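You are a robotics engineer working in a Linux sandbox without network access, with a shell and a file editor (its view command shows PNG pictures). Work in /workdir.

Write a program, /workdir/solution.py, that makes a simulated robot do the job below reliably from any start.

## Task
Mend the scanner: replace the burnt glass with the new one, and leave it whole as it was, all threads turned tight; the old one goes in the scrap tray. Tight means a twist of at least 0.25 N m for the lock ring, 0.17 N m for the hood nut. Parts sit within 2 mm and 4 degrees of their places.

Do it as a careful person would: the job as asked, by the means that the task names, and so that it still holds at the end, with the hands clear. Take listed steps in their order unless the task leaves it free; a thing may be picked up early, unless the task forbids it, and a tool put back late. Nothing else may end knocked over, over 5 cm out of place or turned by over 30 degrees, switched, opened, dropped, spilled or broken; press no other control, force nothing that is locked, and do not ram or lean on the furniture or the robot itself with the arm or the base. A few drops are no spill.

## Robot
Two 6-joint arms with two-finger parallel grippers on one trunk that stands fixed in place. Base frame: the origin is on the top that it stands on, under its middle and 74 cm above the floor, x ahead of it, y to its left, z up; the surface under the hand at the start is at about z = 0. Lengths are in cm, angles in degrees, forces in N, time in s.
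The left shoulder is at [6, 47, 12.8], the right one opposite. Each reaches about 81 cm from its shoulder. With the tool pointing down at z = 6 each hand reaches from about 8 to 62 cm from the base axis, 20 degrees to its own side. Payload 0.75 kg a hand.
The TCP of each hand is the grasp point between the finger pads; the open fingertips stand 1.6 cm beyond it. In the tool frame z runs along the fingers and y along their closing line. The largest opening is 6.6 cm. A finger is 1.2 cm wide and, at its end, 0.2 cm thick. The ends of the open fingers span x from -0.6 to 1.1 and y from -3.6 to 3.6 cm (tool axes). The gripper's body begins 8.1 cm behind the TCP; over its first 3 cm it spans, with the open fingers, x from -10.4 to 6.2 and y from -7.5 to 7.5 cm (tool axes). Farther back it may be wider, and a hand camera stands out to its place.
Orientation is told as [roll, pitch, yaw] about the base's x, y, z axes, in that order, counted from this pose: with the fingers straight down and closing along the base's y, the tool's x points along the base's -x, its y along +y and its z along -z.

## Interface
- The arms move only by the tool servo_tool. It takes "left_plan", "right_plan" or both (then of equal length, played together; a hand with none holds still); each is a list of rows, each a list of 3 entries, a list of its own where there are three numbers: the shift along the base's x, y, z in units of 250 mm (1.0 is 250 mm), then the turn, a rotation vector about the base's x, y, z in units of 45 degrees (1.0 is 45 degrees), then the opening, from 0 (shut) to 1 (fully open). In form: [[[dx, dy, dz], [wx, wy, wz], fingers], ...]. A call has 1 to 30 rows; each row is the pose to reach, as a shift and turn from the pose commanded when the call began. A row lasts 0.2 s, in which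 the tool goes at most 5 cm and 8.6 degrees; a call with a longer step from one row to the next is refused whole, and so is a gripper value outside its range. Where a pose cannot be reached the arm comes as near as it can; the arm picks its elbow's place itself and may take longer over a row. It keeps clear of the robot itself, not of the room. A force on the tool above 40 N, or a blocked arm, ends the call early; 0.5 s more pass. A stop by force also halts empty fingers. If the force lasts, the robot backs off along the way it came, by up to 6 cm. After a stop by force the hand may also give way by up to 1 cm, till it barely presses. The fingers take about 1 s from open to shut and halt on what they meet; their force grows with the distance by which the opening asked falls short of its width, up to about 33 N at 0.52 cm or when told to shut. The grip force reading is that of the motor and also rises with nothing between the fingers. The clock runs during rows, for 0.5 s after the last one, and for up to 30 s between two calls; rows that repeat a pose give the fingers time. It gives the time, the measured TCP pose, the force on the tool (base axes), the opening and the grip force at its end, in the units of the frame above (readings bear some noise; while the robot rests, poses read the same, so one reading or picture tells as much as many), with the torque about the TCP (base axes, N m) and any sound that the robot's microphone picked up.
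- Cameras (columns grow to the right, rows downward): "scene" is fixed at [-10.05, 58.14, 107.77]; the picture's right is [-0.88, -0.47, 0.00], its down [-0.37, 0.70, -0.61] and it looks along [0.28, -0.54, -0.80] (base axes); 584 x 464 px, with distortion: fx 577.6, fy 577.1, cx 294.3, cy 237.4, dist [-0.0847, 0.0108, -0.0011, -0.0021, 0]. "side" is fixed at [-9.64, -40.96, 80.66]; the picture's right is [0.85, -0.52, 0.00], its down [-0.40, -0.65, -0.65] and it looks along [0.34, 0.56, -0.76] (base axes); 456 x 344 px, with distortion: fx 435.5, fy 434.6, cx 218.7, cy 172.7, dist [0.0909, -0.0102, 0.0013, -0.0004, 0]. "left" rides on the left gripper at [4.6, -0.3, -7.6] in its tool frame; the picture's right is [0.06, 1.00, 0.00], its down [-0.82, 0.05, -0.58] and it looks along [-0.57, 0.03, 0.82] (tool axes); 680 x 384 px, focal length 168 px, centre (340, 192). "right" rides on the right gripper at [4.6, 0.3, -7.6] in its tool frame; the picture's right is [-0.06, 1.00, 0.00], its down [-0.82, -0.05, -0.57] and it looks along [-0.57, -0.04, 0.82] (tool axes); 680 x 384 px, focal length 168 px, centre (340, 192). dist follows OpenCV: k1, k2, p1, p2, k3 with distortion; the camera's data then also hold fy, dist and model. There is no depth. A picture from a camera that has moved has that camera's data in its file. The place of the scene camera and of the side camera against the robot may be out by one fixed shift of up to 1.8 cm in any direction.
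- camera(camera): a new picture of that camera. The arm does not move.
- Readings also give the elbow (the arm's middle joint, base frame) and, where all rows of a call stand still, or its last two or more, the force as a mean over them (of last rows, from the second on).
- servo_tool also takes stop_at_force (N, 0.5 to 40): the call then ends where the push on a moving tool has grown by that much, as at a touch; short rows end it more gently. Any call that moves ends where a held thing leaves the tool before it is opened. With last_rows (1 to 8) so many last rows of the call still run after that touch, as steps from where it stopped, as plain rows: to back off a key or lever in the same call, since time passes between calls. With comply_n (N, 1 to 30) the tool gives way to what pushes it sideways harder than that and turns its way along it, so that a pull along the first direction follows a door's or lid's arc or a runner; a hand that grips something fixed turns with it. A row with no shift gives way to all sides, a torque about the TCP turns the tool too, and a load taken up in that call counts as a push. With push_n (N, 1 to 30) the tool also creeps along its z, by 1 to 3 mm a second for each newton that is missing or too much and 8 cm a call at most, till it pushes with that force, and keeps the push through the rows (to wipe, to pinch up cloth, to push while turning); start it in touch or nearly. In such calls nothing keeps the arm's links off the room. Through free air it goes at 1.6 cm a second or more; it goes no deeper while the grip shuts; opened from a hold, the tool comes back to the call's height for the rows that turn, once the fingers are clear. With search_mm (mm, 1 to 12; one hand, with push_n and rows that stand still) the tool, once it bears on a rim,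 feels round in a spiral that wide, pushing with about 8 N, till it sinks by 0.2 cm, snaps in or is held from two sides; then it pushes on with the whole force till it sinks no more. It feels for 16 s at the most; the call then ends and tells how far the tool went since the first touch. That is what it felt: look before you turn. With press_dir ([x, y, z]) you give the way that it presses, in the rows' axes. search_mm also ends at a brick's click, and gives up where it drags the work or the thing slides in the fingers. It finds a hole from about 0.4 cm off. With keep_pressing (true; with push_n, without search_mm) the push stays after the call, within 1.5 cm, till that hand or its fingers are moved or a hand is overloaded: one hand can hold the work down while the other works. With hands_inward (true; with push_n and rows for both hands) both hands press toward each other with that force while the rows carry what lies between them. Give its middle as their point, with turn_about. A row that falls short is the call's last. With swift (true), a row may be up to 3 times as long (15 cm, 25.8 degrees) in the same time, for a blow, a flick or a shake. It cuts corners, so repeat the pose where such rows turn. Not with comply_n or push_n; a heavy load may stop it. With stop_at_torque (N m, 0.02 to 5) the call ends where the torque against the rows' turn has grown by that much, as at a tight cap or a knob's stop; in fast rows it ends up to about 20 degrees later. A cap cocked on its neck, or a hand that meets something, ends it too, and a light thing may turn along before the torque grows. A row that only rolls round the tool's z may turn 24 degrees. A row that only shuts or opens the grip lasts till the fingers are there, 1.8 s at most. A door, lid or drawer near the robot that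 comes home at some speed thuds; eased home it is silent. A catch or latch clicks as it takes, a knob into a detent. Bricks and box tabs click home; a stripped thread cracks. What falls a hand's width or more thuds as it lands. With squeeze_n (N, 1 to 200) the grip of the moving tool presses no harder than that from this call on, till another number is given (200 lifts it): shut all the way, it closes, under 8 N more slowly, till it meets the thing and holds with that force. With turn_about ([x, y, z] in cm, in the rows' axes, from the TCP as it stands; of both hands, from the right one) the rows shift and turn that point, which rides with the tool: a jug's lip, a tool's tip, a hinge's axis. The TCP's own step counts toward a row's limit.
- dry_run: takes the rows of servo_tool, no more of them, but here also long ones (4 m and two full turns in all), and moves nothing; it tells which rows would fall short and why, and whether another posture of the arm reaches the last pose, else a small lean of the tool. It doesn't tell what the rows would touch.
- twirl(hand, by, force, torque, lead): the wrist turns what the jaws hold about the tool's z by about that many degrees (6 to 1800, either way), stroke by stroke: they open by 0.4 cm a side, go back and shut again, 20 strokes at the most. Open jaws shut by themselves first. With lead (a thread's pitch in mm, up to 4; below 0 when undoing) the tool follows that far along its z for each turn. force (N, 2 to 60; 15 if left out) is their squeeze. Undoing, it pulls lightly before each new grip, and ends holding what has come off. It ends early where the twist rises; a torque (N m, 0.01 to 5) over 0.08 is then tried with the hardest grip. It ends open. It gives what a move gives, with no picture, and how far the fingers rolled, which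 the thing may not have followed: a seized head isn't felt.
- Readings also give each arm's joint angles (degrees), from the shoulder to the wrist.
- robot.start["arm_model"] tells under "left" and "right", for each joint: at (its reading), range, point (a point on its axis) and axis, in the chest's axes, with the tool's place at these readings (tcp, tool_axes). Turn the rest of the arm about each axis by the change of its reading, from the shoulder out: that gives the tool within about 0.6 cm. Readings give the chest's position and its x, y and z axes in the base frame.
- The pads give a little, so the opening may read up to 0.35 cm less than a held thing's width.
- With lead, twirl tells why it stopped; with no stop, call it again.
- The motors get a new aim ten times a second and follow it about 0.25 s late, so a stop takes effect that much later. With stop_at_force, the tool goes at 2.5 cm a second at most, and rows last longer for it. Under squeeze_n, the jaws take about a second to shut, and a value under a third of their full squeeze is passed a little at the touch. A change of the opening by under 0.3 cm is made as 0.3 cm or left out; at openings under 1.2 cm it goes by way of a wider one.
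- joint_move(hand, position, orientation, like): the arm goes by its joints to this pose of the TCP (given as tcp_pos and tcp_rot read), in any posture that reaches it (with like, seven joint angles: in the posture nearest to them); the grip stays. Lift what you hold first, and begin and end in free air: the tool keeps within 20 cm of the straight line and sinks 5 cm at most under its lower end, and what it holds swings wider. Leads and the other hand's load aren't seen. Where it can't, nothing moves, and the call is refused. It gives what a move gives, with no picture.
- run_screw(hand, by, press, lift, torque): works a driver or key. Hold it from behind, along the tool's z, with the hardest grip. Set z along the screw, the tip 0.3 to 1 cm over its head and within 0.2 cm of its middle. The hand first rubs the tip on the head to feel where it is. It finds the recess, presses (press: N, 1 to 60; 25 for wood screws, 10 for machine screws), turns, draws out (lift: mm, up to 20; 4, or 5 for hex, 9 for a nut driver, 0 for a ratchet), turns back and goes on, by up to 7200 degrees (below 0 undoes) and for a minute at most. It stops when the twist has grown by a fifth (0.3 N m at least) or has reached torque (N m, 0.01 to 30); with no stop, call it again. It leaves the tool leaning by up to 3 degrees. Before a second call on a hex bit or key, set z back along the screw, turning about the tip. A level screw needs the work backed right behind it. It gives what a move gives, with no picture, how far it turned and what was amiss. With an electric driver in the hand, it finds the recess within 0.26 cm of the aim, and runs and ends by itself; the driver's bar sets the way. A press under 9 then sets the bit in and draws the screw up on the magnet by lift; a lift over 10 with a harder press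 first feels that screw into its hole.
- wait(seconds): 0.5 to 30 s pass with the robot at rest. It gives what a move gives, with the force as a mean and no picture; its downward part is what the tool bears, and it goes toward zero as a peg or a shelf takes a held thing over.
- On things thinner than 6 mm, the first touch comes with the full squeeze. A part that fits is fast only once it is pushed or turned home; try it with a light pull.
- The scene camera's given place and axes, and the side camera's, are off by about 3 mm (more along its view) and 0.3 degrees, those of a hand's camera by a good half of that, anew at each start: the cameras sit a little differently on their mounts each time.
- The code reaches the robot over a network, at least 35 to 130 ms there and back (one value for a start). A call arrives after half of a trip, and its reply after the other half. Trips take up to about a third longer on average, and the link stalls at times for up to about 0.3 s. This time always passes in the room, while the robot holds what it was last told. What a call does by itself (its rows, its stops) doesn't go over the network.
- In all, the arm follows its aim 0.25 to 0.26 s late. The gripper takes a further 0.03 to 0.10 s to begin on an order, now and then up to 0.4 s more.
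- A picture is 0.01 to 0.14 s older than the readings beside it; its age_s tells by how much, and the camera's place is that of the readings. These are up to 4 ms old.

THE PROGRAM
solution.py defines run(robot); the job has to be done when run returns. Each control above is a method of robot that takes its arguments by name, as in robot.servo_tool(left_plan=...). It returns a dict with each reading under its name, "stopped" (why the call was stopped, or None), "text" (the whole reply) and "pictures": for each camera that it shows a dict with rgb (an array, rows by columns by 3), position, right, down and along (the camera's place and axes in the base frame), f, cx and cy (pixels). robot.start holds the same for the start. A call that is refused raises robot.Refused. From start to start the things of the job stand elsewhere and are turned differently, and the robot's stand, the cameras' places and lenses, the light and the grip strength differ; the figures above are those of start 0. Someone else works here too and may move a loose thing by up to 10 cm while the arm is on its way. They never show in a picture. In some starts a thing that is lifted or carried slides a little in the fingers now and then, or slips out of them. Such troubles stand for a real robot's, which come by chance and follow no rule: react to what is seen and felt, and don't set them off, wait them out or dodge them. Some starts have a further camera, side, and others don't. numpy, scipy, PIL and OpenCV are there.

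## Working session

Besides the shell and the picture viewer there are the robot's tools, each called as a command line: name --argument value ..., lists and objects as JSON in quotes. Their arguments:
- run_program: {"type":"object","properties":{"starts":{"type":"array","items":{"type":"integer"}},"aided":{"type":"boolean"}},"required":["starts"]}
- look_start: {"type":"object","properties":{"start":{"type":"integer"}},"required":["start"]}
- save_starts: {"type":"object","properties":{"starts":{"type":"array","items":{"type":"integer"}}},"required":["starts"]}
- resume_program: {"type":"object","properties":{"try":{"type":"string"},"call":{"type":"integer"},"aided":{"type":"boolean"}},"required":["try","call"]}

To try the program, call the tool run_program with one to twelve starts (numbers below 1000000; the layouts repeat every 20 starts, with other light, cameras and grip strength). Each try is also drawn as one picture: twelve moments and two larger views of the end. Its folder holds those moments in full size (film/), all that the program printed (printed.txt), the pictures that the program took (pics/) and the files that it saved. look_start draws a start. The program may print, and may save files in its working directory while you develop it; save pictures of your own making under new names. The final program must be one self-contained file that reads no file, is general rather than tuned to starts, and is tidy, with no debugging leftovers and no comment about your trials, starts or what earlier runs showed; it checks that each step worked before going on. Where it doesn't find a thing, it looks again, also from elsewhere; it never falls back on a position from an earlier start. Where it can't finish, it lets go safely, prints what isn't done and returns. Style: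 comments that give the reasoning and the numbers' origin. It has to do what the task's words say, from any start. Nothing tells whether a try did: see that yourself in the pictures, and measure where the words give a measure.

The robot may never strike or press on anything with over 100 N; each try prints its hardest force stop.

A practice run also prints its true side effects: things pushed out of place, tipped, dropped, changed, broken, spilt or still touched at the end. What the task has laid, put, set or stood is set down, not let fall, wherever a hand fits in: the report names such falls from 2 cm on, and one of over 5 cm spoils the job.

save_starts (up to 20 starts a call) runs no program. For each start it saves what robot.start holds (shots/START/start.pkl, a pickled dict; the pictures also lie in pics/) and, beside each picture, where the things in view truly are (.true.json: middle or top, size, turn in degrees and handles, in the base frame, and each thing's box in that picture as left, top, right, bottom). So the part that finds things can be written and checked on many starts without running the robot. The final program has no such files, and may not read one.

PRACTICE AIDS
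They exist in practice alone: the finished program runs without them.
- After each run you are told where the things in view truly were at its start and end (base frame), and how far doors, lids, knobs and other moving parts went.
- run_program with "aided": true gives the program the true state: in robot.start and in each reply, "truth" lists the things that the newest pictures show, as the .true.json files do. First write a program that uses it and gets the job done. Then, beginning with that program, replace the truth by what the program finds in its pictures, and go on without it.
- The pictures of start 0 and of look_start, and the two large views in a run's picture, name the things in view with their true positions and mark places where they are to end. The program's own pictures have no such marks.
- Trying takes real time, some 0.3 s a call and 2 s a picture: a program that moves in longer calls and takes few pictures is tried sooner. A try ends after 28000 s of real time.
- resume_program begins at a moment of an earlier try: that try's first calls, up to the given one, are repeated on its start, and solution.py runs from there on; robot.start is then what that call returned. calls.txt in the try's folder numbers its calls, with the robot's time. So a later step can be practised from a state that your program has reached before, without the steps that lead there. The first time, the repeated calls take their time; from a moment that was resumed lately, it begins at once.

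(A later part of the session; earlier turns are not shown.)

```bash
cd /workdir; cat src/d_survey.py src/e_parts.py
```

```text
class Survey:
    """A Kalman filter for the scanner's place and the errors of the joint readings.

    The scanner is screwed to the table and its black top is a sharp rectangle.  Each
    picture of it tells where the hand truly is; a fixed offset in each joint carries
    that over to other poses."""

    ARM = [1.0, 1.0, 1.0, 2.5, 2.5, 2.0, 0.2, 0.2, 0.2]          # spread of six offsets and the camera's turn
    DRIFT = np.array([0.03, 0.03, 0.03, 0.06, 0.06, 0.06, 0, 0, 0])   # play in the gears, from picture to picture

    def __init__(self):
        self.state = np.zeros(21)             # the scanner's x, y and yaw; the left arm; the right arm
        self.cov = np.diag(np.array([1.2, 1.2, 3.0] + 2 * self.ARM) ** 2)

    @staticmethod
    def span(side):
        return slice(3, 12) if side == "left" else slice(12, 21)

    def errors(self, side):
        return self.state[self.span(side)]

    def offsets(self, side):
        return self.errors(side)[:6]

    @property
    def axes(self):
        return spin(self.state[2])

    def place(self, points):
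        """Points of the scanner's frame in the base frame."""
        return np.asarray(points, float) @ self.axes.T + [*self.state[:2], 0.0]

    def aim(self, view, arm, state):
        """Set a view's camera pose, in the scanner's frame, for a state."""
        position, axes = arm.camera(state[self.span(arm.side)])
        back = spin(-state[2])
        view.position, view.axes = back @ (position - [*state[:2], 0.0]), back @ axes

    @staticmethod
    def plate_edges(view, solids):
        """The stretches of the top's four edges that a view (in the scanner's frame) shows."""
        hidden = view.hidden.copy()
        for solid in solids:
            view.cover(hidden, solid)
        hidden = cv2.dilate(hidden, np.ones((7, 7), np.uint8)).astype(np.float32)
        hidden[:4] = hidden[-4:] = hidden[:, :4] = hidden[:, -4:] = 1
        corners = box(PLATE_X, PLATE_Y, PLATE_Z)
        for a, b in zip(corners, np.roll(corners, -1, 0)):
            tangent = (b - a) / length(b - a)
            points = a + np.arange(0.3, length(b - a) - 0.29, 0.2)[:, None] * tangent
            beyond = (view.position - a) @ np.cross(tangent, UP)
            if beyond > 0:                    # seen from outside, the black ends at the plate's lower edge
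                points = points - PLATE_THICK * UP
            points = points[sample(hidden, view.project(points))[:, 0] == 0]
            if len(points) >= 8:
                yield points, -tangent

    def absorb(self, view, arm, state, points, targets, normals, noise):
        """The state, its covariance and the misfits once points have been seen on lines in a view."""
        def misfit(trial):
            self.aim(view, arm, trial)
            return ((targets - view.project(points)) * normals).sum(1)

        spread, units = noise, np.eye(len(state))
        for _ in range(4):
            error, slope = misfit(state), np.zeros((len(points), len(state)))
            for k in [0, 1, 2, *range(len(state))[self.span(arm.side)]]:
                slope[:, k] = (error - misfit(state + 1e-3 * units[k])) / 1e-3
            gain = self.cov @ slope.T @ np.linalg.inv(slope @ self.cov @ slope.T + np.diag(spread ** 2))
            state = self.state + gain @ (error + slope @ (state - self.state))
            error = misfit(state)
            spread = noise * np.sqrt(1 + (error / noise / 2) ** 4)       # a false edge loses its say
        cov = self.cov - gain @ slope @ self.cov
        return state, (cov + cov.T) / 2, error

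    def update(self, view, arm, solids, rough=None):
        """Correct the state from a hand's view, in which `solids` hide some of the plate.

        `rough` is the scanner's foot and axes as that view suggests, for a first picture.
        Gives the number of edges that agreed; the view gets its corrected pose."""
        span, state, agreed = self.span(arm.side), self.state, 0
        self.cov[span, span] += np.diag(self.DRIFT ** 2)
        solids = [(solid - self.place([0, 0, 0])) @ self.axes for solid in solids]
        if rough:
            corners = np.repeat(box(PLATE_X, PLATE_Y, PLATE_Z), 2, 0)
            targets = view.project(corners @ rough[1].T + rough[0])
            state = self.absorb(view, arm, state, corners, targets, np.tile(np.eye(2), (4, 1)), np.full(8, 3.0))[0]
        for reach in (9, 4, 2) if rough else (5, 2):
            self.aim(view, arm, state)
            seen = []
            for points, tangent in self.plate_edges(view, solids):
                pixels, normals = view.outward(points, tangent)
                edge = straight_edge(view, pixels, normals, reach)
                for end, offset in zip((0, -1), edge[0] if edge else ()):
                    # Blur makes the black look 0.2 pixels larger.
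                    seen.append((points[end], pixels[end] + (offset - 0.2) * normals[end], normals[end],
                                 np.hypot(0.3, 0.8 / np.sqrt(edge[1]))))
            if not seen:
                agreed = 0
                break
            points, targets, normals, noise = map(np.array, zip(*seen))
            state, cov, error = self.absorb(view, arm, state, points, targets, normals, noise)
            agreed = int((np.abs(error) < 2.5 * noise).reshape(-1, 2).all(1).sum())
        if agreed >= (3 if rough else 2):
            self.state, self.cov = state, cov
        view.position, view.axes = arm.camera(self.errors(arm.side))
        return agreed


HUES = {"brass": 45.0, "red": 5.0, "blue": 214.0}


def ramp(value, low, high):
    return np.clip((value - low) / (high - low), 0, 1)


def paint(rgb, colour):
    """How much each pixel looks like a colour, from 0 to 1."""
    rgb = np.ascontiguousarray(rgb, np.float32)
    hue, saturation, value = np.moveaxis(cv2.cvtColor(rgb, cv2.COLOR_RGB2HSV), -1, 0)
    if colour in HUES:
        off = np.abs(wrap(hue - HUES[colour]))
        return ramp(off, 26, 14) * ramp(saturation * value / (value + 8), 0.28, 0.45)
    # The table's green exceeds its red and blue by a fifth; the light's cast is under a twentieth.
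    green = (rgb[..., 1] - (rgb[..., 0] + rgb[..., 2]) / 2) / (value + 8)
    table = ramp(green, 0.07, 0.13) * ramp(np.abs(hue - 120), 60, 45)
    if colour == "table":
        return table
    light = np.median(value[table > 0.9]) if (table > 0.9).any() else np.median(value)
    if colour == "black":
        return ramp(value / light, 0.62, 0.42) * ramp(green, 0.16, 0.10)
    if colour == "paper":
        return ramp(value / light, 1.05, 1.3) * ramp(green, 0.13, 0.07) * ramp(saturation, 0.35, 0.25)
    return ramp(green, 0.13, 0.07) * ramp(saturation, 0.35, 0.22) * ramp(value / light, 0.5, 0.75)   # silver


def rim(radius, z, y=0.0):
    return circle([0.0, y, z], radius, int(16 + 20 * radius))


def hull_rim(points, spacing=0.3):
    """Evenly spaced points round the convex outline of some points at one height."""
    corners = points[cv2.convexHull(points[:, :2].astype(np.float32), returnPoints=False)[:, 0]]
    corners = np.vstack([corners, corners[:1]])
    run = np.r_[0, np.cumsum(np.linalg.norm(np.diff(corners, axis=0), axis=1))]
    return np.stack([np.interp(np.arange(0, run[-1], spacing), run, column) for column in corners.T], 1)


def depth_outside(pixels, others):
    """How far pixels lie outside of the convex outline of others (below 0: inside)."""
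    hull = cv2.convexHull(others.astype(np.float32))[:, 0]
    edges = np.roll(hull, -1, 0) - hull
    normals = np.c_[edges[:, 1], -edges[:, 0]] / (np.linalg.norm(edges, axis=1)[:, None] + 1e-9)
    return (pixels @ normals.T - (hull * normals).sum(1)).max(1)


class Shape:
    """A part in its own frame, whose origin is the middle of its foot.

    It is made of convex bodies, each given by its rims, and has a bore from the top."""

    def __init__(self, colour, bodies, bore):
        self.colour, self.bodies, self.bore = colour, [np.vstack(rims) for rims in bodies], bore
        self.points = np.vstack(self.bodies)
        self.height = self.points[:, 2].max()
        top = self.points[self.points[:, 2] == self.height]
        self.radius = np.abs(top[:, 0]).max()                    # where the fingers take it
        self.reach = np.linalg.norm(self.points[:, :2], axis=1).max()
        clockwise = lambda points: np.roll(points, 1, 0) - np.roll(points, -1, 0)
        self.tangents = np.vstack([clockwise(points) for rims in bodies for points in rims])
        self.inner = rim(bore, self.height)
        self.inner_tangents = -clockwise(self.inner)

    def contour(self, view, foot, axes):
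        """Points and tangents of the outline that a view shows, the near side of the bore included."""
        pixels = view.project(self.points @ axes.T + foot)
        seen = np.ones(len(pixels), bool)
        for body in self.bodies:
            seen &= depth_outside(pixels, view.project(body @ axes.T + foot)) > -0.1
        eye = (view.position - foot) @ axes
        # A narrow bore is dark all round; a wide one shows its own wall on the far side.
        near = (((eye - self.inner) * self.inner)[:, :2].sum(1) > 0) | (self.bore < 0.5)
        return (np.vstack([self.points[seen], self.inner[near]]),
                np.vstack([self.tangents[seen], self.inner_tangents[near]]))

    def draw(self, view, foot, axes):
        """A mask of the pixels that have the part's colour."""
        mask, hole = np.zeros_like(view.hidden), np.zeros_like(view.hidden)
        for body in self.bodies:
            view.cover(mask, body @ axes.T + foot)
        view.cover(hole, (self.inner * [0.85, 0.85, 1]) @ axes.T + foot)
        return mask & ~hole

    def shift_in(self, view, colour, foot, axes, reach):
        """The shift in pixels, up to reach, that lays the part's picture on its colour best, and how well."""
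        mask = self.draw(view, foot, axes)
        halo = cv2.dilate(mask, np.ones((11, 11), np.uint8)) & ~mask
        free = view.hidden == 0
        if (mask * free).sum() < 30:
            return np.zeros(2), 0.0
        x, y, w, h = cv2.boundingRect(halo)
        window = lambda image: np.pad(image.astype(np.float32), reach)[y:y + h + 2 * reach, x:x + w + 2 * reach]
        share = lambda area: [cv2.matchTemplate(window(image), area[y:y + h, x:x + w].astype(np.float32), cv2.TM_CCORR)
                              for image in (colour * free, free)]
        (inside, inside_seen), (outside, outside_seen) = share(mask), share(halo)
        score = inside / (inside_seen + 0.1 * mask.sum()) - outside / (outside_seen + 0.1 * halo.sum())
        _, best, _, where = cv2.minMaxLoc(score)
        return np.array(where) - reach, best

    def fit(self, view, foot, axes, spread, frame=np.eye(3), search=0):
        """Fit the pose to the outline in a view.  Gives foot, axes and the share of the outline found.

        `spread` tells how far the guess may be off: three shifts of the top and three turns
        about it, along the axes of `frame`.  With `search`, it may be that many pixels off."""
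        colour = paint(view.rgb, self.colour)
        hidden = cv2.dilate(view.hidden, np.ones((5, 5), np.uint8)).astype(np.float32)
        top, spread = foot + self.height * axes[:, 2], np.array(spread, float)

        def pose(change):
            turned = rot(frame @ change[3:]) @ axes
            return top + frame @ change[:3] - self.height * turned[:, 2], turned

        def project(points, change):
            at, turned = pose(change)
            return view.project(points @ turned.T + at)

        change, found = np.zeros(6), 0.0
        for reach in ([0] if search else []) + [5, 3, 2, 1.5]:
            at, turned = pose(change)
            points, tangents = self.contour(view, at, turned)
            pixels, normals = view.outward(points @ turned.T + at, tangents @ turned.T)
            if reach:
                free = sample(hidden, pixels, outside=1)[:, 0] == 0
                if free.sum() < 12:
                    return foot, axes, 0.0
                points, pixels, normals = points[free], pixels[free], normals[free]
                offsets, inner, outer = profiles(view.rgb, pixels, normals, reach + 1)
                step = np.linalg.norm(outer - inner, axis=2)
                inside = profiles(colour, pixels - normals, normals, reach + 1)[1][..., 0]
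                outside = profiles(colour, pixels + normals, normals, reach + 1)[2][..., 0]
                score = np.minimum(step / 25, 1) * inside * (1.25 - outside) * np.exp(-0.5 * (offsets / reach) ** 2)
                offset, _ = peaks(offsets, step, offsets[score.argmax(1)])
                trust = np.minimum(score.max(1) / 0.6, 1)
            else:
                offset, trust = normals @ self.shift_in(view, colour, at, turned, search)[0], np.ones(len(points))
            target = pixels + offset[:, None] * normals
            for k in range(5):
                now = project(points, change)
                error = ((target - now) * normals).sum(1)
                slope = np.stack([((project(points, change + 1e-3 * unit) - now) * normals).sum(1) / 1e-3
                                  for unit in np.eye(6)], 1)
                agree = 1 / (1 + (error / (0.3 * reach if reach and k else 50)) ** 2)
                # Neighbouring points err together, so each counts as good to 1.5 pixels only.
                weight = trust ** 2 * agree / 1.5 ** 2
                change += np.linalg.solve(slope.T @ (slope * weight[:, None]) + np.diag(spread ** -2),
                                          slope.T @ (error * weight) - change / spread ** 2)
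            found = float(np.mean(trust * (np.abs(error) < 1.0)))
        return *pose(change), found


# Radii and heights were fitted to outlines in hand-camera pictures.
NUT = Shape("brass", [[rim(1.155, 2.8), rim(1.14, 1.8)], [rim(0.55, 1.8), rim(0.55, 0.0)]], 0.29)
GLASS = Shape("brass", [[rim(1.77, 1.5), rim(1.74, 0.0)]], 1.31)
SEAL = Shape("red", [[rim(2.06, 1.0), rim(2.06, 0.0)]], 1.28)
RING = Shape("blue", [[rim(2.6, 2.5), rim(2.65, 0.0)]], 1.42)
FLANGE = [hull_rim(np.vstack([rim(3.64, z), rim(1.21, z, STUD_Y), rim(1.21, z, -STUD_Y)])) for z in (0.0, 0.4)]
HOOD = Shape("silver", [FLANGE, [rim(3.2, 0.4), rim(3.25, 3.8), rim(2.1, 5.2)], [rim(2.1, 5.2), rim(2.03, 6.4)]], 1.75)
```

```bash
cd /workdir; cat src/f_room.py src/h_job.py
```

```text
GRID = 0.25
TABLE = np.stack(np.meshgrid(np.arange(-12, 72, GRID), np.arange(-52, 52, GRID), indexing="ij"), -1)


def plane(view, colour, z):
    """A colour's map over the table, were it all at one height."""
    return sample(colour, view.project(np.dstack([TABLE, np.full(TABLE.shape[:2], z)])), outside=0)[..., 0]


def match(view, probes, yaws=(0,), z=0.0, near=None):
    """Score, foot and axes of the pose at which a pattern of coloured points fits a view best.

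    A probe is a colour, a weight (below 0 where that colour must not be) and points."""
    rows, columns = TABLE.shape[:2]
    score, pad = np.zeros((len(yaws), rows, columns), np.float32), int(30 / GRID)
    for colour, weight, points in probes:
        seen = paint(view.rgb, colour) * (view.hidden == 0)
        for height in set(points[:, 2]):
            level = np.pad(plane(view, seen, z + height), pad) * np.float32(weight / len(points))
            for layer, yaw in zip(score, yaws):
                for i, j, _ in np.round(points[points[:, 2] == height] @ spin(yaw).T / GRID).astype(int) + pad:
                    layer += level[i:i + rows, j:j + columns]
    far = 0.0 if near is None else 0.015 * np.linalg.norm(TABLE - near[:2], axis=2)
    k, i, j = np.unravel_index((score - far).argmax(), score.shape)
    return float(score[k, i, j]), np.r_[TABLE[i, j], z], spin(yaws[k])


def border(x, y, z):
    return hull_rim(box(x, y, z), 1.5)


def on_leaflet(across, up):
    """Points in the plane of the leaflet's face, whose top is 26.5 high and leans back by 14.7."""
    return np.array([[z * 14.7 / 26.5, y, max(z, 0.0)] for y in across for z in up])


def probes_for(shape):
    """A part's colour on its top and not round it; the hood's flange tells its heading."""
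    inside, outside = circle([0, 0, shape.height], (shape.bore + shape.radius) / 2), circle([0, 0, shape.height], shape.radius + 0.8)
    if shape is HOOD:
        inside, outside = np.vstack([inside, FLANGE[1][::3] * [0.85, 0.97, 1]]), FLANGE[0][::3] * [1.3, 1.12, 1]
    return [(shape.colour, 1.0, inside), (shape.colour, -1.0, outside)]


SCANNER_PROBES = [("brass", 0.5, np.vstack([circle([0, y, 9.4], 0.75, 8) for y in (-STUD_Y, STUD_Y)])),
                  ("black", 0.5, border(PLATE_X - 0.5, PLATE_Y - 0.5, PLATE_Z)),
                  ("black", -0.5, border(PLATE_X + 1.0, PLATE_Y + 1.0, PLATE_Z))]
TRAY_PROBES = [("red", 1.0, np.vstack([border(6.1, 4.6, 2.6), border(3.5, 2.0, 0.4)])), ("red", -1.0, border(7.6, 6.1, 2.6))]
ALONG, RUNGS = np.arange(-20, 21, 4), np.arange(0.7, 26, 5)
LEAFLET_PROBES = [("paper", 1.0, np.vstack([on_leaflet(ALONG, RUNGS), on_leaflet(ALONG, [0.7]), on_leaflet([-20.3, 20.3], RUNGS)])),
                  ("paper", -0.7, np.vstack([on_leaflet(ALONG, [-1.5, 27.5]), on_leaflet([-22, 22], RUNGS)])),
                  ("table", 0.3, on_leaflet(ALONG, [-2.0]))]


def column(*rings):
    """A convex body from rings (x, y, z, radius)."""
    return np.vstack([circle(ring[:3], ring[3], 12) for ring in rings])


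class Thing:
    """Something in the room: convex bodies in its own frame, and its pose (None until it is found)."""

    def __init__(self, name, bodies, probes=None, yaws=(0,), sure=0.75, foot=None):
        self.name, self.bodies = name, bodies
        self.probes, self.yaws, self.sure = probes, yaws, sure   # how to look for it, and the score of a good match
        self.planes = [np.unique(ConvexHull(body[::1 + len(body) // 40]).equations.round(3), axis=0) for body in bodies]
        self.foot, self.axes, self.lost = foot, np.eye(3), foot is None

    def solids(self):
        return [body @ self.axes.T + self.foot for body in self.bodies]

    def distance(self, points):
        """No more than the distance of each point from the thing."""
        local = (points - self.foot) @ self.axes
        return np.min([(local @ planes[:, :3].T + planes[:, 3]).max(-1) for planes in self.planes], 0)


class Part(Thing):
    """A part of the scanner, and how it is handled."""

    def __init__(self, name, shape, seat, gates, grip, opening, squeeze, tight=None, twist=0.0, mounted=True):
        super().__init__(name, shape.bodies, probes_for(shape), range(-90, 90, 6) if shape is HOOD else (0,), 0.55)
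        self.shape = shape
        self.seat = np.array(seat, float)     # where its foot comes to rest (on a thread: its start), in the scanner's frame
        self.gates = gates                    # the heights of what it has to pass on the way there
        self.grip, self.opening, self.squeeze = grip, opening, squeeze   # the TCP's height over its foot, and the fingers
        self.tight, self.twist = tight, twist                            # a thread's end and the torque asked for
        self.mounted, self.lost = mounted, not mounted
        self.place = self.seat * [1, 1, 0] + (tight or seat[2]) * UP     # its foot while it is mounted
        self.grasp = None                     # the tool's axes in its frame, if it is not round


class Room:
    """What stands on the table, and where there is room."""

    def __init__(self, robot, survey):
        self.robot, self.survey = robot, survey
        self.scanner = Thing("scanner", [np.vstack([box(4.6, 10.4, 0), box(4.6, 8.8, PLATE_Z)]), column((0, 0, 6, 2.3), (0, 0, 7.8, 2.3))]
                             + [column((0, y, 6, 0.3), (0, y, 7.5, 0.3)) for y in (-STUD_Y, STUD_Y)], SCANNER_PROBES, range(-90, 90, 5))
        self.tray = Thing("scrap tray", [np.vstack([box(6.5, 5.0, 0), box(6.5, 5.0, 2.6)])], TRAY_PROBES, range(-90, 90, 6))
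        self.leaflet = Thing("leaflet", [np.vstack([on_leaflet([-21, 21], [0, 26.5]), box(9.7, 21, 0) + [9.7, 0, 0]])],
                             LEAFLET_PROBES, range(-44, 45, 2))
        # The robot's own mast leans back from its foot; each arm stands on a plate.
        bodies = [column((0, 0, 0, 5), (0, 0, 10, 5)), column((-1, 0, 10, 2.5), (-10, 0, 45, 2.5))]
        for side in ("left", "right"):
            x, y, _ = robot.start["arm_model"][side]["point"][1]
            bodies += [column((x, y, 0, 11.5), (x, y, 2, 11.5)), column((x, y, 0, 7), (x, y, 16, 6))]
        self.body = Thing("robot", bodies, foot=np.zeros(3))
        self.parts = []
        self.green = np.zeros(TABLE.shape[:2], bool)

    def things(self, *but):
        """All whose place is known.  What is mounted follows the survey."""
        if self.scanner.foot is not None:
            self.scanner.foot, self.scanner.axes = self.survey.place([0, 0, 0]), self.survey.axes
            for part in self.parts:
                if part.mounted:
                    part.foot, part.axes = self.survey.place(part.place), self.survey.axes
        return [thing for thing in (self.scanner, self.tray, self.leaflet, self.body, *self.parts)
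                if thing.foot is not None and thing not in but]

    def clearance(self, points, *but):
        """The least distance of each set of points from all things."""
        return np.min([thing.distance(points).min(-1) for thing in self.things(*but)], 0)

    def assembly(self):
        return [self.scanner] + [part for part in self.parts if part.mounted]

    def on_scanner(self):
        """All solids that stand on the scanner's top."""
        return [solid for thing in self.things() if self.over_scanner(thing.foot) for solid in thing.solids() if solid[:, 2].min() > 1]

    def over_scanner(self, point, margin=0.0):
        return bool((np.abs((point - self.survey.place([0, 0, 0])) @ self.survey.axes)[:2] - margin < [PLATE_X, PLATE_Y]).all())

    def on_seat(self, part):
        return length((part.foot - self.survey.place(part.seat))[:2]) < 0.4

    def fixed_views(self):
        for camera in ("scene", "side"):
            if camera in self.robot.start["pictures"]:
                yield View(self.robot.camera(camera=camera)["pictures"][camera])

    def note_table(self, view):
        self.green |= plane(view, paint(view.rgb, "table"), 0.0) > 0.5

    def spot(self, thing, view):
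        """Score, foot and axes of a thing's best match in a view, away from all else that is known."""
        hidden = view.hidden
        view.hidden = np.zeros_like(hidden)
        for other in self.things(thing, self.body) if thing not in (self.scanner, self.leaflet) else ():
            for solid in other.solids():
                view.cover(view.hidden, solid)
        view.hidden = cv2.dilate(view.hidden, np.ones((9, 9), np.uint8)) | hidden
        found = match(view, thing.probes, thing.yaws, near=thing.foot)
        view.hidden = hidden
        return found

    def accept(self, thing, foot, axes):
        if thing is self.scanner:
            self.survey.state[:3] = *foot[:2], yaw_of(axes)
        elif thing.foot is not None:          # all things look the same half a turn on
            axes = spin(yaw_of(thing.axes) + wrap(yaw_of(axes) - yaw_of(thing.axes), 180))
        thing.foot, thing.axes, thing.lost = foot, axes, False

    def in_tray(self, foot):
        return bool((np.abs((foot - self.tray.foot) @ self.tray.axes) < [5.2, 3.7, 1.2]).all())

    def free_places(self, part):
        """Feet of the places where the table was seen bare under and round a part."""
        bare = cv2.distanceTransform(self.green.astype(np.uint8), cv2.DIST_L2, 3) * GRID
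        feet = TABLE[::6, ::6][bare[::6, ::6] > min(part.shape.reach, 4.0) + 1.0]
        return np.c_[feet, np.zeros(len(feet))]


class Job:
    """The steps of the leaflet, each tried again when it does not work out."""

    TRIES = 5

    def __init__(self, robot):
        self.robot, self.survey = robot, Survey()
        self.room = Room(robot, self.survey)
        self.hands = [Hand(robot, side, self.room) for side in ("left", "right")]
        # Heights are the scanner's own.  Each grip keeps the fingertips just above what
        # the part sits in, and each opening leaves 0.7 cm or more on either side.
        self.nuts = [Part("hood nut", NUT, (0, y, 7.2), [7.5], 3.3, 3.8, 200, tight=6.6, twist=0.17) for y in (STUD_Y, -STUD_Y)]
        self.hood = Part("hood", HOOD, (0, 0, 6.2), [9.6, 7.5], 6.9, 6.0, 200)
        self.ring = Part("lock ring", RING, (0, 0, 7.35), [9.3, 7.8], 2.8, FULL_OPEN, 200, tight=7.1, twist=0.25)
        self.seal = Part("seal ring", SEAL, (0, 0, 8.3), [8.8], 1.85, 5.6, 10)
        self.burnt = Part("burnt glass", GLASS, (0, 0, 7.3), [7.8], 2.3, 5.2, 15)
        self.new = Part("new glass", GLASS, (0, 0, 7.3), [7.8], 2.3, 5.2, 15, mounted=False)
        self.room.parts = [*self.nuts, self.hood, self.ring, self.seal, self.burnt, self.new]

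    # Looking about

    def views(self, near=None):
        """Pictures from ever more places: above the last known one, the fixed cameras, then all round."""
        if near is not None:
            hand = min(self.hands, key=lambda hand: length(hand.chain.shoulder - near))
            pose = np.r_[near[:2] + 0.15 * (hand.chain.shoulder - near)[:2], 18.0], facing(hand.bearing(near))
            if hand.stance([pose], 0.0, FULL_OPEN, least=2.0):
                self.use(hand).travel(*pose)
                yield hand.see()
        for hand in self.hands:
            hand.rest()
        yield from self.room.fixed_views()
        for turn, radius, height in ((50, 24, 31), (90, 24, 31), (10, 24, 31), (60, 38, 22), (30, 30, 20), (90, 30, 20)):
            for hand in self.hands:
                pose = hand.lookout(turn, radius, height)
                if height > 30 or not self.room.leaflet.lost and hand.stance([pose], 0.0, FULL_OPEN, least=3.0):
                    self.use(hand).travel(*pose)
                    yield hand.see()

    def find(self, *things):
        """Look for those of some things that are lost, until each has matched well."""
        best = {thing: (0.0,) for thing in things if thing.lost}
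        if not best:
            return
        for view in self.views(next(iter(best)).foot):
            self.room.note_table(view)
            for thing in [thing for thing in best if thing.lost]:
                found = self.room.spot(thing, view)
                best[thing] = max(best[thing], found, key=lambda found: found[0])
                if found[0] > thing.sure:
                    self.room.accept(thing, *found[1:])
            if not any(thing.lost for thing in best):
                return
        for thing in [thing for thing in best if thing.lost]:
            if best[thing][0] < 0.7 * thing.sure:
                raise Trouble(f"the {thing.name} is nowhere to be seen")
            self.room.accept(thing, *best[thing][1:])

    def prepare(self):
        room = self.room
        for hand in self.hands:
            hand.look()
            if hand.pose()[0][2] < 30:        # back from the leaflet, and above it
                here = hand.pose()[0]
                hand.move(*hand.lookout(abs(hand.bearing(here)), min(length((here - hand.chain.shoulder)[:2]), 32.0)))
        self.find(room.scanner, room.leaflet, room.tray, self.new)
        for hand in self.hands:
            hand.rest()
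        for view in room.fixed_views():
            room.note_table(view)

    # Handling

    def use(self, hand):
        """Clear the way for a hand."""
        for other in self.hands:
            if other is not hand:
                other.rest()
        return hand

    def hand_for(self, part, *poses):
        """The nearer hand that can hold a part at all of some poses, or None."""
        for hand in sorted(self.hands, key=lambda hand: length(hand.chain.shoulder - poses[-1][0]) - (hand.side == "left")):
            if all(hand.grasp(part, *pose) for pose in poses):
                return hand
        return None

    def ready(self, hand, part):
        if hand is None:
            raise Trouble(f"neither hand can get at the {part.name}")
        if not self.use(hand).surveyed:
            hand.take_bearings()
        return hand

    def fetch(self, part, *goal):
        """Take a part with a hand that also reaches a goal, passing it on by the table where need be."""
        self.find(part)
        self.room.things()
        hand = self.hand_for(part, (part.foot, part.axes), *goal)
        if hand is None and goal:
            hand, first = self.hand_for(part, *goal), self.ready(self.hand_for(part, (part.foot, part.axes)), part)
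            if hand is not None:
                first.pick(part)
                first.park(hand)
        self.ready(hand, part).pick(part)
        return hand

    def take_off(self, part):
        self.find(part)
        if part.mounted or self.room.over_scanner(part.foot):
            self.fetch(part).park()

    def discard(self, part):
        tray = self.room.tray
        self.find(tray, part)
        self.room.things()
        if not self.room.in_tray(part.foot):
            self.fetch(part, (tray.foot + 0.4 * UP, np.eye(3))).discard()
        if not self.room.in_tray(part.foot):
            raise Trouble(f"the {part.name} is not in the tray")

    def put_on(self, part):
        seat = self.survey.place(part.seat), self.survey.axes
        if part.mounted:
            hand = self.ready(self.hand_for(part, seat), part)
            hand.approach(part)
        else:
            hand = self.fetch(part, seat)
            hand.insert()
            if part.tight:
                hand.start_thread()
        if part.tight:
            return hand.tighten(part)
        hand.let_go()
        off = (part.foot - self.survey.place(part.seat)) / [0.17, 0.17, 0.3]
        if length(off[:2]) > 1 or abs(off[2]) > 1 or tilt_of(part.axes) > 4:
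            raise Trouble(f"the {part.name} does not sit right")
        part.mounted = True

    def recover(self):
        """Get both hands empty and clear, setting down what they hold."""
        for hand in self.hands:
            hand.recover()

    def attempt(self, step, *parts):
        for left in reversed(range(self.TRIES)):
            try:
                return step(*parts)
            except (Trouble, self.robot.Refused) as trouble:
                print(f"{trouble}{'; trying again' * bool(left)}")
                self.recover()
        raise Trouble("gave up")

    def steps(self):
        outer = [*self.nuts, self.hood, self.ring, self.seal]
        return ([("find the scanner, the tray and the new glass", self.prepare)]
                + [(f"take off the {part.name}", self.take_off, part) for part in outer]
                + [("put the burnt glass in the tray", self.discard, self.burnt)]
                + [(f"put on the {part.name}", self.put_on, part) for part in [self.new, *outer[::-1]]])


def mend(robot):
    job = Job(robot)
    steps = job.steps()
    try:
        while steps:
            job.attempt(*steps[0][1:])
            steps.pop(0)
        for hand in job.hands:
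            hand.rest()
    except (Trouble, robot.Refused) as trouble:
        print(f"Stopped ({trouble}).  Not done: " + "; ".join(step[0] for step in steps))
```

```bash
cd /workdir; cat src/g_hand.py
```

```text
PITCH = 0.1                                   # both threads rise by a millimetre a turn


def gripper(opening):
    """Points on the outside of the gripper, in the tool frame: fingers, their rail, the camera and the wrist."""
    fingers = [[x, side * (opening / 2 + out), z] for side in (-1, 1) for x in (-1.0, 1.2)
               for out, z in ((0.2, TIP), (1.0, 0.0), (1.9, -2.0), (3.2, -4.0))]
    rail = [[x, y, z] for x in (-3, 4) for y in (-7.5, -3.5, 0, 3.5, 7.5) for z in (-6, -11)]
    camera = [[x, y, z] for x in (6.2, -8, -12) for y in (-2.5, 2.5) for z in (-8, -14)]
    return np.vstack([fingers, rail, camera, circle([0, 0, -21], 5, 8)])


class Hand(Arm):
    """An arm that finds its way between things, and takes, puts and screws parts."""

    def __init__(self, robot, side, room):
        super().__init__(robot, side, room.survey)
        self.room = room
        self.held = None                      # the part in the fingers,
        self.tip = self.hold = None           # and its foot and axes in the tool frame
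        self.surveyed = False
        self.edges = 0                        # how many edges of the scanner the last picture showed

    # Seeing

    def see(self, margin=0.0):
        """A picture.  It corrects the pose of the load in the fingers, and of the hand over the scanner."""
        view = self.look()
        tcp, axes = self.pose()
        if self.held:
            shape = self.held.shape
            self.check_width(self.held)
            # The pads fix the load but for sliding between them and tipping about their closing line.
            spread = [0.5, 0.1, 0.3, 1.0, 1.5 if shape is NUT else 4.0, 3.0 if shape is HOOD else 0.01]
            foot, turned, found = shape.fit(view, tcp + axes @ self.tip, axes @ self.hold, spread, axes, 15)
            if found > 0.3:
                self.tip, self.hold = axes.T @ (foot - tcp), axes.T @ turned
            for body in shape.bodies:
                view.cover(view.hidden, (body @ self.hold.T + self.tip) @ axes.T + tcp)
        self.edges = 0
        if self.surveyed and self.room.over_scanner(tcp, margin):
            self.edges = self.survey.update(view, self, self.room.on_scanner())
        return view

    def check_width(self, part):
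        # The pads give by up to 0.35 cm.
        if not -0.5 < self.width - 2 * part.shape.radius < 0.3:
            raise Trouble(f"the fingers do not hold the {part.name}")

    def foot(self):
        tcp, axes = self.pose()
        return tcp + axes @ self.tip

    # Getting about

    def outline(self, poses, opening):
        """Points on the gripper and its load at some poses."""
        points = gripper(max(opening, self.width * bool(self.held)))
        if self.held:
            points = np.vstack([points, self.held.shape.points[::5] @ self.hold.T + self.tip])
        return np.array([points @ axes.T + tcp for tcp, axes in poses])

    def within_reach(self, tcp, axes):
        """A pose, drawn towards the shoulder as far as the arm's length asks."""
        for _ in range(12):
            if length((tcp - self.chain.shoulder)[:2]) < 35 or self.reaches(tcp, axes):
                break
            tcp = tcp - spin(self.bearing(tcp))[:, 0]
        return tcp, axes

    def travel(self, tcp, axes, opening=None):
        """Go to a pose in free air: straight, over things, or by way of the room near the shoulder."""
        start, end, ways = self.pose(), (tcp, axes), []
        wide = max(self.opening, opening or 0.0)
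        for level, pull in product((0, 8, 12, 16, 20, 30), (0.0, 0.25, 0.5)):
            stops = [self.within_reach(np.r_[at[:2], level], turned) if level > at[2] else (at, turned) for at, turned in (start, end)]
            if pull:
                half = self.line(*stops, 1.0)
                at, turned = half[len(half) // 2]
                aside = at + pull * (self.chain.shoulder - at) * [1, 1, 0]
                stops.insert(1, (aside, spin(self.bearing(aside) - self.bearing(at)) @ turned))
            if any(self.joints_for(*stop) is None for stop in stops):
                continue
            legs = [(a, b) for a, b in zip([start] + stops, stops + [end]) if length(a[0] - b[0]) + length(a[1] - b[1]) > 1e-6]
            poses = [start] + [pose for leg in legs for pose in self.line(*leg, 3.0)]
            free = self.room.clearance(self.outline(poses, wide))
            run = np.r_[0, np.cumsum([length(b[0] - a[0]) for a, b in zip(poses, poses[1:])])]
            # The ends may lie close to things; from there on the gap has to grow to 2.5 cm.
            lack = np.max(np.minimum(2.5, np.minimum(free[0] + 0.3 * run, free[-1] + 0.3 * (run[-1] - run))) - free)
            ways.append((lack + 0.01 * run[-1], poses[1:], free.min() < min(0.5, free[0], free[-1])))
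            if lack < 0.05:
                break
        _, poses, blocked = min(ways, key=lambda way: way[0])
        if blocked:
            raise Trouble(f"the {self.side} hand finds no free way")
        if poses:
            self.trace(poses, opening)

    def lookout(self, turn, radius=24.0, height=31.0):
        """A pose in front of the shoulder, turned towards the table's middle; by default above the leaflet."""
        heading = turn if self.side == "right" else -turn
        return np.r_[self.chain.shoulder[:2], height] + spin(heading) @ [radius, 0, 0], facing(heading)

    def rest(self):
        if length(self.pose()[0] - self.lookout(10)[0]) > 3:
            self.travel(*self.lookout(10))

    def stance(self, options, lift, opening, *but, least=0.5):
        """Of some poses, the one with the most room that the arm reaches, also higher up by `lift`; or None."""
        free = self.room.clearance(self.outline(options, opening), *but)
        merit = [min(gap, 2.5) - abs(self.roll_for(*pose)) / 200 - tilt_of(-pose[1]) / 10 for gap, pose in zip(free, options)]
        for k in np.argsort(merit)[::-1]:
            tcp, axes = options[k]
            if free[k] > least and self.reaches(tcp, axes) and self.reaches(tcp + lift * UP, axes) and self.allowed(tcp, axes):
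                return tcp, axes
        return None

    def allowed(self, tcp, axes):
        """Near its own stand, the robot has the last word on whether the hand may be there."""
        if length((tcp - self.chain.shoulder)[:2]) > 25 and length(tcp[:2]) > 18:
            return True
        path = [self.joints_for(tcp + height * UP, axes) for height in (12, 0)]
        return path[0] is not None and "fall short" not in self.robot.dry_run(**self.rows(path, [FULL_OPEN] * 2))["text"]

    def headings(self, part):
        """Over the scanner, the camera sees the most of its edges along a diagonal, from the outside."""
        return [self.survey.state[2] + yaw for yaw in (-135, -45, 45, 135) if yaw * part.seat[1] <= 0]

    def take_bearings(self):
        """Find the errors of this arm's joints from two good pictures of the scanner."""
        middle, good = self.survey.place([0, 0, 0]), 0
        end = min(self.survey.place([[0, -STUD_Y, 0], [0, STUD_Y, 0]]), key=lambda end: length(end - self.chain.shoulder))
        inward = np.degrees(np.arctan2(*(middle - end)[1::-1]))
        for share, height, turn in ((0.7, 18, 45), (0.7, 17, -45), (1.0, 17, 0), (0.5, 19, 70), (0.5, 19, -70), (1.1, 20, 20)):
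            self.travel(*self.within_reach(middle + share * (end - middle) + height * UP, facing(inward + turn)))
            if self.surveyed:
                self.see(margin=10.0)
            else:
                view = self.look()
                score, foot, axes = match(view, SCANNER_PROBES[1:], self.survey.state[2] + np.arange(-12, 13, 2), near=middle)
                self.edges = self.survey.update(view, self, self.room.on_scanner(), (foot, axes)) if score > 0.15 else 0
            self.surveyed |= self.edges >= 3
            good += self.edges >= 3
            if good == 2:
                return
        self.surveyed = False
        raise Trouble(f"the {self.side} camera does not make out the scanner")

    # Taking

    def grasp(self, part, foot, turned):
        """The best pose to take a part that stands at a pose, or None."""
        if not self.room.over_scanner(foot):
            turns, lift = [facing(yaw) for yaw in range(0, 360, 15)], 6.0
            near = [part] + [self.room.tray] * self.room.in_tray(foot)
        else:
            # Leaning about the fingers' closing line makes the arm longer, but is no way to turn a thread.
            leans = [0] if part.tight else [0, -10, 10]
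            turns = [facing(yaw) @ rot([0, lean, 0]) for yaw in self.headings(part) for lean in leans]
            lift, near = max(part.gates[0] + 1.0 - foot[2], 2.8), [part, *self.room.assembly()]
        if part.grasp is not None:
            turns = [turned @ part.grasp]
        return self.stance([(foot + part.grip * UP, axes) for axes in turns], lift, part.opening, *near)

    def behold(self, part, view, spread, search):
        """Correct a loose part's pose from a view."""
        tilt = 0.5 if part.foot[2] < 1 else 2.0
        foot, turned, found = part.shape.fit(view, part.foot, part.axes, [spread, spread, 0.2, tilt, tilt, 4.0 * (part.shape is HOOD) + 0.01], search=search)
        if found < 0.45:
            part.lost = True
            raise Trouble(f"the {part.name} is not where it was")
        part.foot, part.axes = foot, turned

    def approach(self, part):
        """Bring the open fingers round a part."""
        self.room.things()
        pose = self.grasp(part, part.foot, part.axes)
        if pose is None:
            raise Trouble(f"the {self.side} hand cannot get at the {part.name}")
        clear = part.shape.height + TIP       # the TCP's height over its foot with the fingertips level with its top
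        self.travel(part.foot + (clear + (1.5 if self.room.over_scanner(part.foot) else 4.0)) * UP, pose[1], part.opening)
        view, axes = self.see(), pose[1]
        if part.mounted:
            self.room.things()
            shown = part.shape.shift_in(view, paint(view.rgb, part.shape.colour), part.foot, part.axes, 8)[1]
            if shown < 0.25:
                raise Trouble(f"the {part.name} does not show on the scanner")
        else:
            self.behold(part, view, 2.0, 45)
            axes = axes if part.grasp is None else spin(yaw_of(part.axes)) @ part.grasp
            self.move(part.foot + (clear + 0.8) * UP, axes, speed=1.5)
            self.settle(part.foot + (clear + 0.8) * UP, axes, within=0.15)
            self.behold(part, self.see(), 0.5, 12)
        self.move(part.foot + part.grip * UP, axes, speed=1.0)
        self.settle(part.foot + part.grip * UP, axes, height=0.15)

    def pick(self, part):
        """Take a part, undoing its thread if it is on one, and lift it clear."""
        self.approach(part)
        if part.tight and self.room.on_seat(part):
            self.unscrew(part)
        else:
            self.grip(0.0, squeeze_n=part.squeeze)
        self.check_width(part)
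        tcp, axes = self.pose()
        if part.shape is HOOD and part.mounted:
            part.grasp = part.axes.T @ axes   # it has to go back the way it came
        self.held, self.tip, self.hold = part, axes.T @ (part.foot - tcp) * [1, 0, 1], axes.T @ part.axes
        lift = max(part.gates[0] + 1.0 - part.foot[2], 1.5) if self.room.over_scanner(part.foot) else 2.5
        part.mounted, part.foot = False, None
        self.move(tcp + lift * UP, axes, speed=0.8, free=False)
        self.see()

    # Putting

    def upright(self, yaw):
        """The tool axes at a heading that hold the load upright."""
        axes = facing(yaw)
        up = axes @ self.hold[:, 2]
        turn = np.cross(up, UP)
        return rot(turn / (length(turn) + 1e-9) * np.degrees(np.arctan2(length(turn), up[2]))) @ axes

    def carry(self, foot, turns, lift, *but, least=0.5):
        """The best of some tool axes, and the TCP, to hold the load with its foot at a place; or None."""
        return self.stance([(foot - axes @ self.tip, axes) for axes in turns], lift, self.held.opening, *but, least=least)

    def lower(self, foot, axes):
        """Lower the load in small steps, until its foot is at a place or it rests on something (then True)."""
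        aim = np.r_[foot[:2], self.foot()[2]]
        while (before := self.foot()[2]) > foot[2] + 0.15:
            aim[2] -= 0.3
            self.trace([(aim - axes @ self.tip, axes)], free=False)
            now = self.foot()
            # The arm is a spring of some 25 N a centimetre, so this is a push of about 10 N.
            if now[2] - aim[2] > 0.38 and before - now[2] < 0.13:
                return True
            aim[:2] += np.clip(0.5 * (foot - now)[:2], -0.1, 0.1)
        return False

    def let_go(self):
        """Open, rise clear of the part, and look at it."""
        part, (tcp, axes) = self.held, self.pose()
        part.foot, part.axes, self.held = self.foot(), spin(yaw_of(axes @ self.hold)), None
        self.withdraw(part)
        self.behold(part, self.see(), 0.4, 12)

    def withdraw(self, part):
        self.grip(part.opening)
        tcp, axes = self.pose()
        self.move(tcp + (part.shape.height + TIP - part.grip + 1.2) * UP, axes, speed=1.0)

    def set_down(self, foot, axes):
        self.move(foot + 0.9 * UP - axes @ self.tip, axes, speed=1.5)
        if not self.lower(foot - 1.2 * UP, axes):
            raise Trouble(f"nothing bears the {self.held.name}")
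        self.let_go()

    def park(self, partner=None):
        """Set the load down on the nearest free spot of the table, if need be one that the other hand reaches."""
        part, turns = self.held, [self.upright(yaw) for yaw in range(0, 360, 15)]
        feet = self.room.free_places(part)
        away = np.array([np.linalg.norm((feet - hand.chain.shoulder)[:, :2], axis=1) for hand in (self, partner or self)])
        # A short way is best, but an arm that is nearly stretched or folded moves poorly, and behind the mast it is cramped.
        cost = (np.linalg.norm(feet - self.survey.place(part.seat), axis=1)
                + 2 * np.maximum(np.abs(away - 36) - 12, 0).sum(0) + 2 * np.maximum(-feet[:, 0], 0))
        feet = feet[[k for k in np.argsort(cost) if 19 < away[:, k].min() and away[:, k].max() < 58]]
        gaps = self.room.clearance(feet[:, None] + UP) - part.shape.radius
        for least in (3.5, 2.5, 1.5):
            for foot in feet[gaps > least]:
                pose = self.carry(foot, turns, 4.0, least=least)
                if pose and (partner is None or partner.grasp(part, foot, np.eye(3))):
                    self.travel(pose[0] + 3.0 * UP, pose[1])
                    self.see()
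                    return self.set_down(foot, self.upright(yaw_of(pose[1])))
        raise Trouble(f"there is no room for the {part.name}")

    def discard(self):
        """Lay the load on the middle of the tray's floor, 0.4 above the table."""
        tray, turns = self.room.tray, [self.upright(yaw) for yaw in range(0, 360, 15)]
        for _ in range(4):
            pose = self.carry(tray.foot + 0.4 * UP, turns, 7.0, tray)
            if pose is None:
                raise Trouble(f"the {self.side} hand cannot get at the tray")
            self.travel(pose[0] + 7.0 * UP, pose[1])
            score, foot, axes = self.room.spot(tray, self.see())
            tray.lost = score < 0.35
            if tray.lost:
                break
            moved, tray.foot, tray.axes = length(foot - tray.foot), foot, axes
            if moved < 1.2:
                return self.set_down(foot + 0.4 * UP, self.upright(yaw_of(pose[1])))
        raise Trouble("the tray is not where it was")

    def crooked(self):
        """Whether the load would wobble as the wrist rolls."""
        return length(self.tip[:2]) > 0.2 or tilt_of(-self.hold) > 3.5

    def insert(self):
        """Put the load on its seat, and keep hold of it."""
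        part = self.held

        def axes_at(yaw):
            if part.shape is HOOD:
                return self.survey.axes @ self.hold.T
            return facing(yaw) if part.tight else self.upright(yaw)

        def over(height):
            return self.survey.place([*part.seat[:2], height])

        lift = part.gates[0] + 1.2 - part.seat[2]
        pose = self.carry(over(part.seat[2]), [axes_at(yaw) for yaw in self.headings(part)], lift, *self.room.assembly())
        if pose is None:
            raise Trouble(f"the {self.side} hand cannot bring the {part.name} to its seat")
        yaw = yaw_of(pose[1])
        self.travel(pose[0] + lift * UP, pose[1])
        self.see()
        if part.tight and self.crooked():
            raise Trouble(f"the {part.name} sits askew in the fingers")
        self.move(over(part.gates[0] + 0.45) - axes_at(yaw) @ self.tip, axes_at(yaw), speed=0.8)
        for gate in part.gates:
            if self.lower(over(gate + 0.45), axes_at(yaw)):
                break
            self.see()
            self.settle(over(gate + 0.45), axes_at(yaw), self.tip, height=0.2)
        else:
            self.lower(over(part.seat[2] - 0.8), axes_at(yaw))
        self.see()
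        for radius in (0.3, 0.45, 0.6):
            if self.foot()[2] < part.seat[2] + 0.2:
                return
            # It stands on a rim: rub it round in a circle, of which friction swallows some 0.2 cm.
            middle, axes = over(self.foot()[2] - 0.35), axes_at(yaw)
            self.trace([(middle + min(1, k / 3, (16 - k) / 3) * spin(35 * k) @ [radius, 0, 0] - axes @ self.tip, axes)
                        for k in range(1, 17)], free=False)
            self.lower(over(part.seat[2] - 0.8), axes)
        if self.foot()[2] > part.seat[2] + 0.25:
            raise Trouble(f"the {part.name} does not go onto its seat")

    # Threads

    def regrip(self, part, roll):
        """Let go of a part on its thread, roll back, and take it again with the wrist on its axis."""
        if self.opening != part.opening:
            self.grip(part.opening)
        self.stroke(roll - self.roll)
        self.settle(self.survey.place(part.place) + part.grip * UP, facing(yaw_of(self.pose()[1])), within=0.08, height=0.2)
        self.grip(0.0, squeeze_n=part.squeeze)
        self.check_width(part)

    def turn(self, part, angle, **options):
        """Turn a part along its thread.  Tells whether a stop ended that."""
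        roll = self.roll
        stopped = self.stroke(angle, PITCH * angle / 360, **options)
        part.place[2] = np.clip(part.place[2] + PITCH * (self.roll - roll) / 360, part.tight, part.seat[2])
        return stopped

    def comes_off(self):
        """Try the part with a light pull, of about 10 N."""
        height = self.pose()[0][2]
        self.follow([self.q + self.rise(0.4)], free=False)
        return self.pose()[0][2] > height + 0.17

    def unscrew(self, part):
        """Undo a part stroke by stroke, and end holding it."""
        for _ in range(14):                   # twice what the longer thread takes
            self.regrip(part, -self.ROLL)
            self.turn(part, 2 * self.ROLL)
            if self.comes_off():
                part.foot = self.pose()[0] - part.grip * UP
                return
        raise Trouble(f"the {part.name} does not come off")

    def start_thread(self):
        """Turn the load, which is pressed on its seat, until the thread holds it."""
        part = self.held
        part.place[2] = part.seat[2]
        self.turn(part, -self.ROLL - self.roll, pace=15.0)
        if self.comes_off():
            raise Trouble(f"the thread of the {part.name} does not take")
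        part.mounted, self.held = True, None

    def twist(self, part):
        """The torque about a part's axis, in N m."""
        return self.torque[2] + np.cross(self.pose()[0] - self.survey.place(part.place), self.force)[2] / 100

    def tighten(self, part):
        """Run a part down its thread and turn it tight."""
        goal = 1.4 * part.twist + 0.1         # the wrist's own friction adds up to 0.1 N m to the reading
        snug = False
        for _ in range(14):
            self.regrip(part, self.ROLL)
            if not snug:
                snug = self.turn(part, -2 * self.ROLL + 30, pace=12.0, stop_at_torque=0.1)
            while snug and self.twist(part) < goal and self.roll > -self.ROLL - 5:
                self.turn(part, -4.0 if self.twist(part) > 0.15 else -12.0)
            if self.twist(part) >= goal:
                return self.withdraw(part)
        raise Trouble(f"the {part.name} does not get tight")

    # After a mishap

    def recover(self):
        """Get empty and clear, setting down what is still held."""
        part, (tcp, axes) = self.held, self.pose()
        if part and abs(self.width - 2 * part.shape.radius) < 0.5:
            if self.room.over_scanner(tcp) or self.foot()[2] < 2:
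                height = part.gates[0] + 1.0 if self.room.over_scanner(tcp) else 3.0
                self.move(tcp + max(height - self.foot()[2], 0) * UP, axes, speed=0.8, free=False)
            self.see()
            return self.park()
        if part:
            part.foot, part.lost, self.held = self.foot() * [1, 1, 0], True, None
        if self.opening < 1:
            self.grip(min(self.width + 1.5, FULL_OPEN))
        if tcp[2] < 16:
            self.move(tcp + min(4.0, 16 - tcp[2]) * UP, axes, speed=1.0)
```

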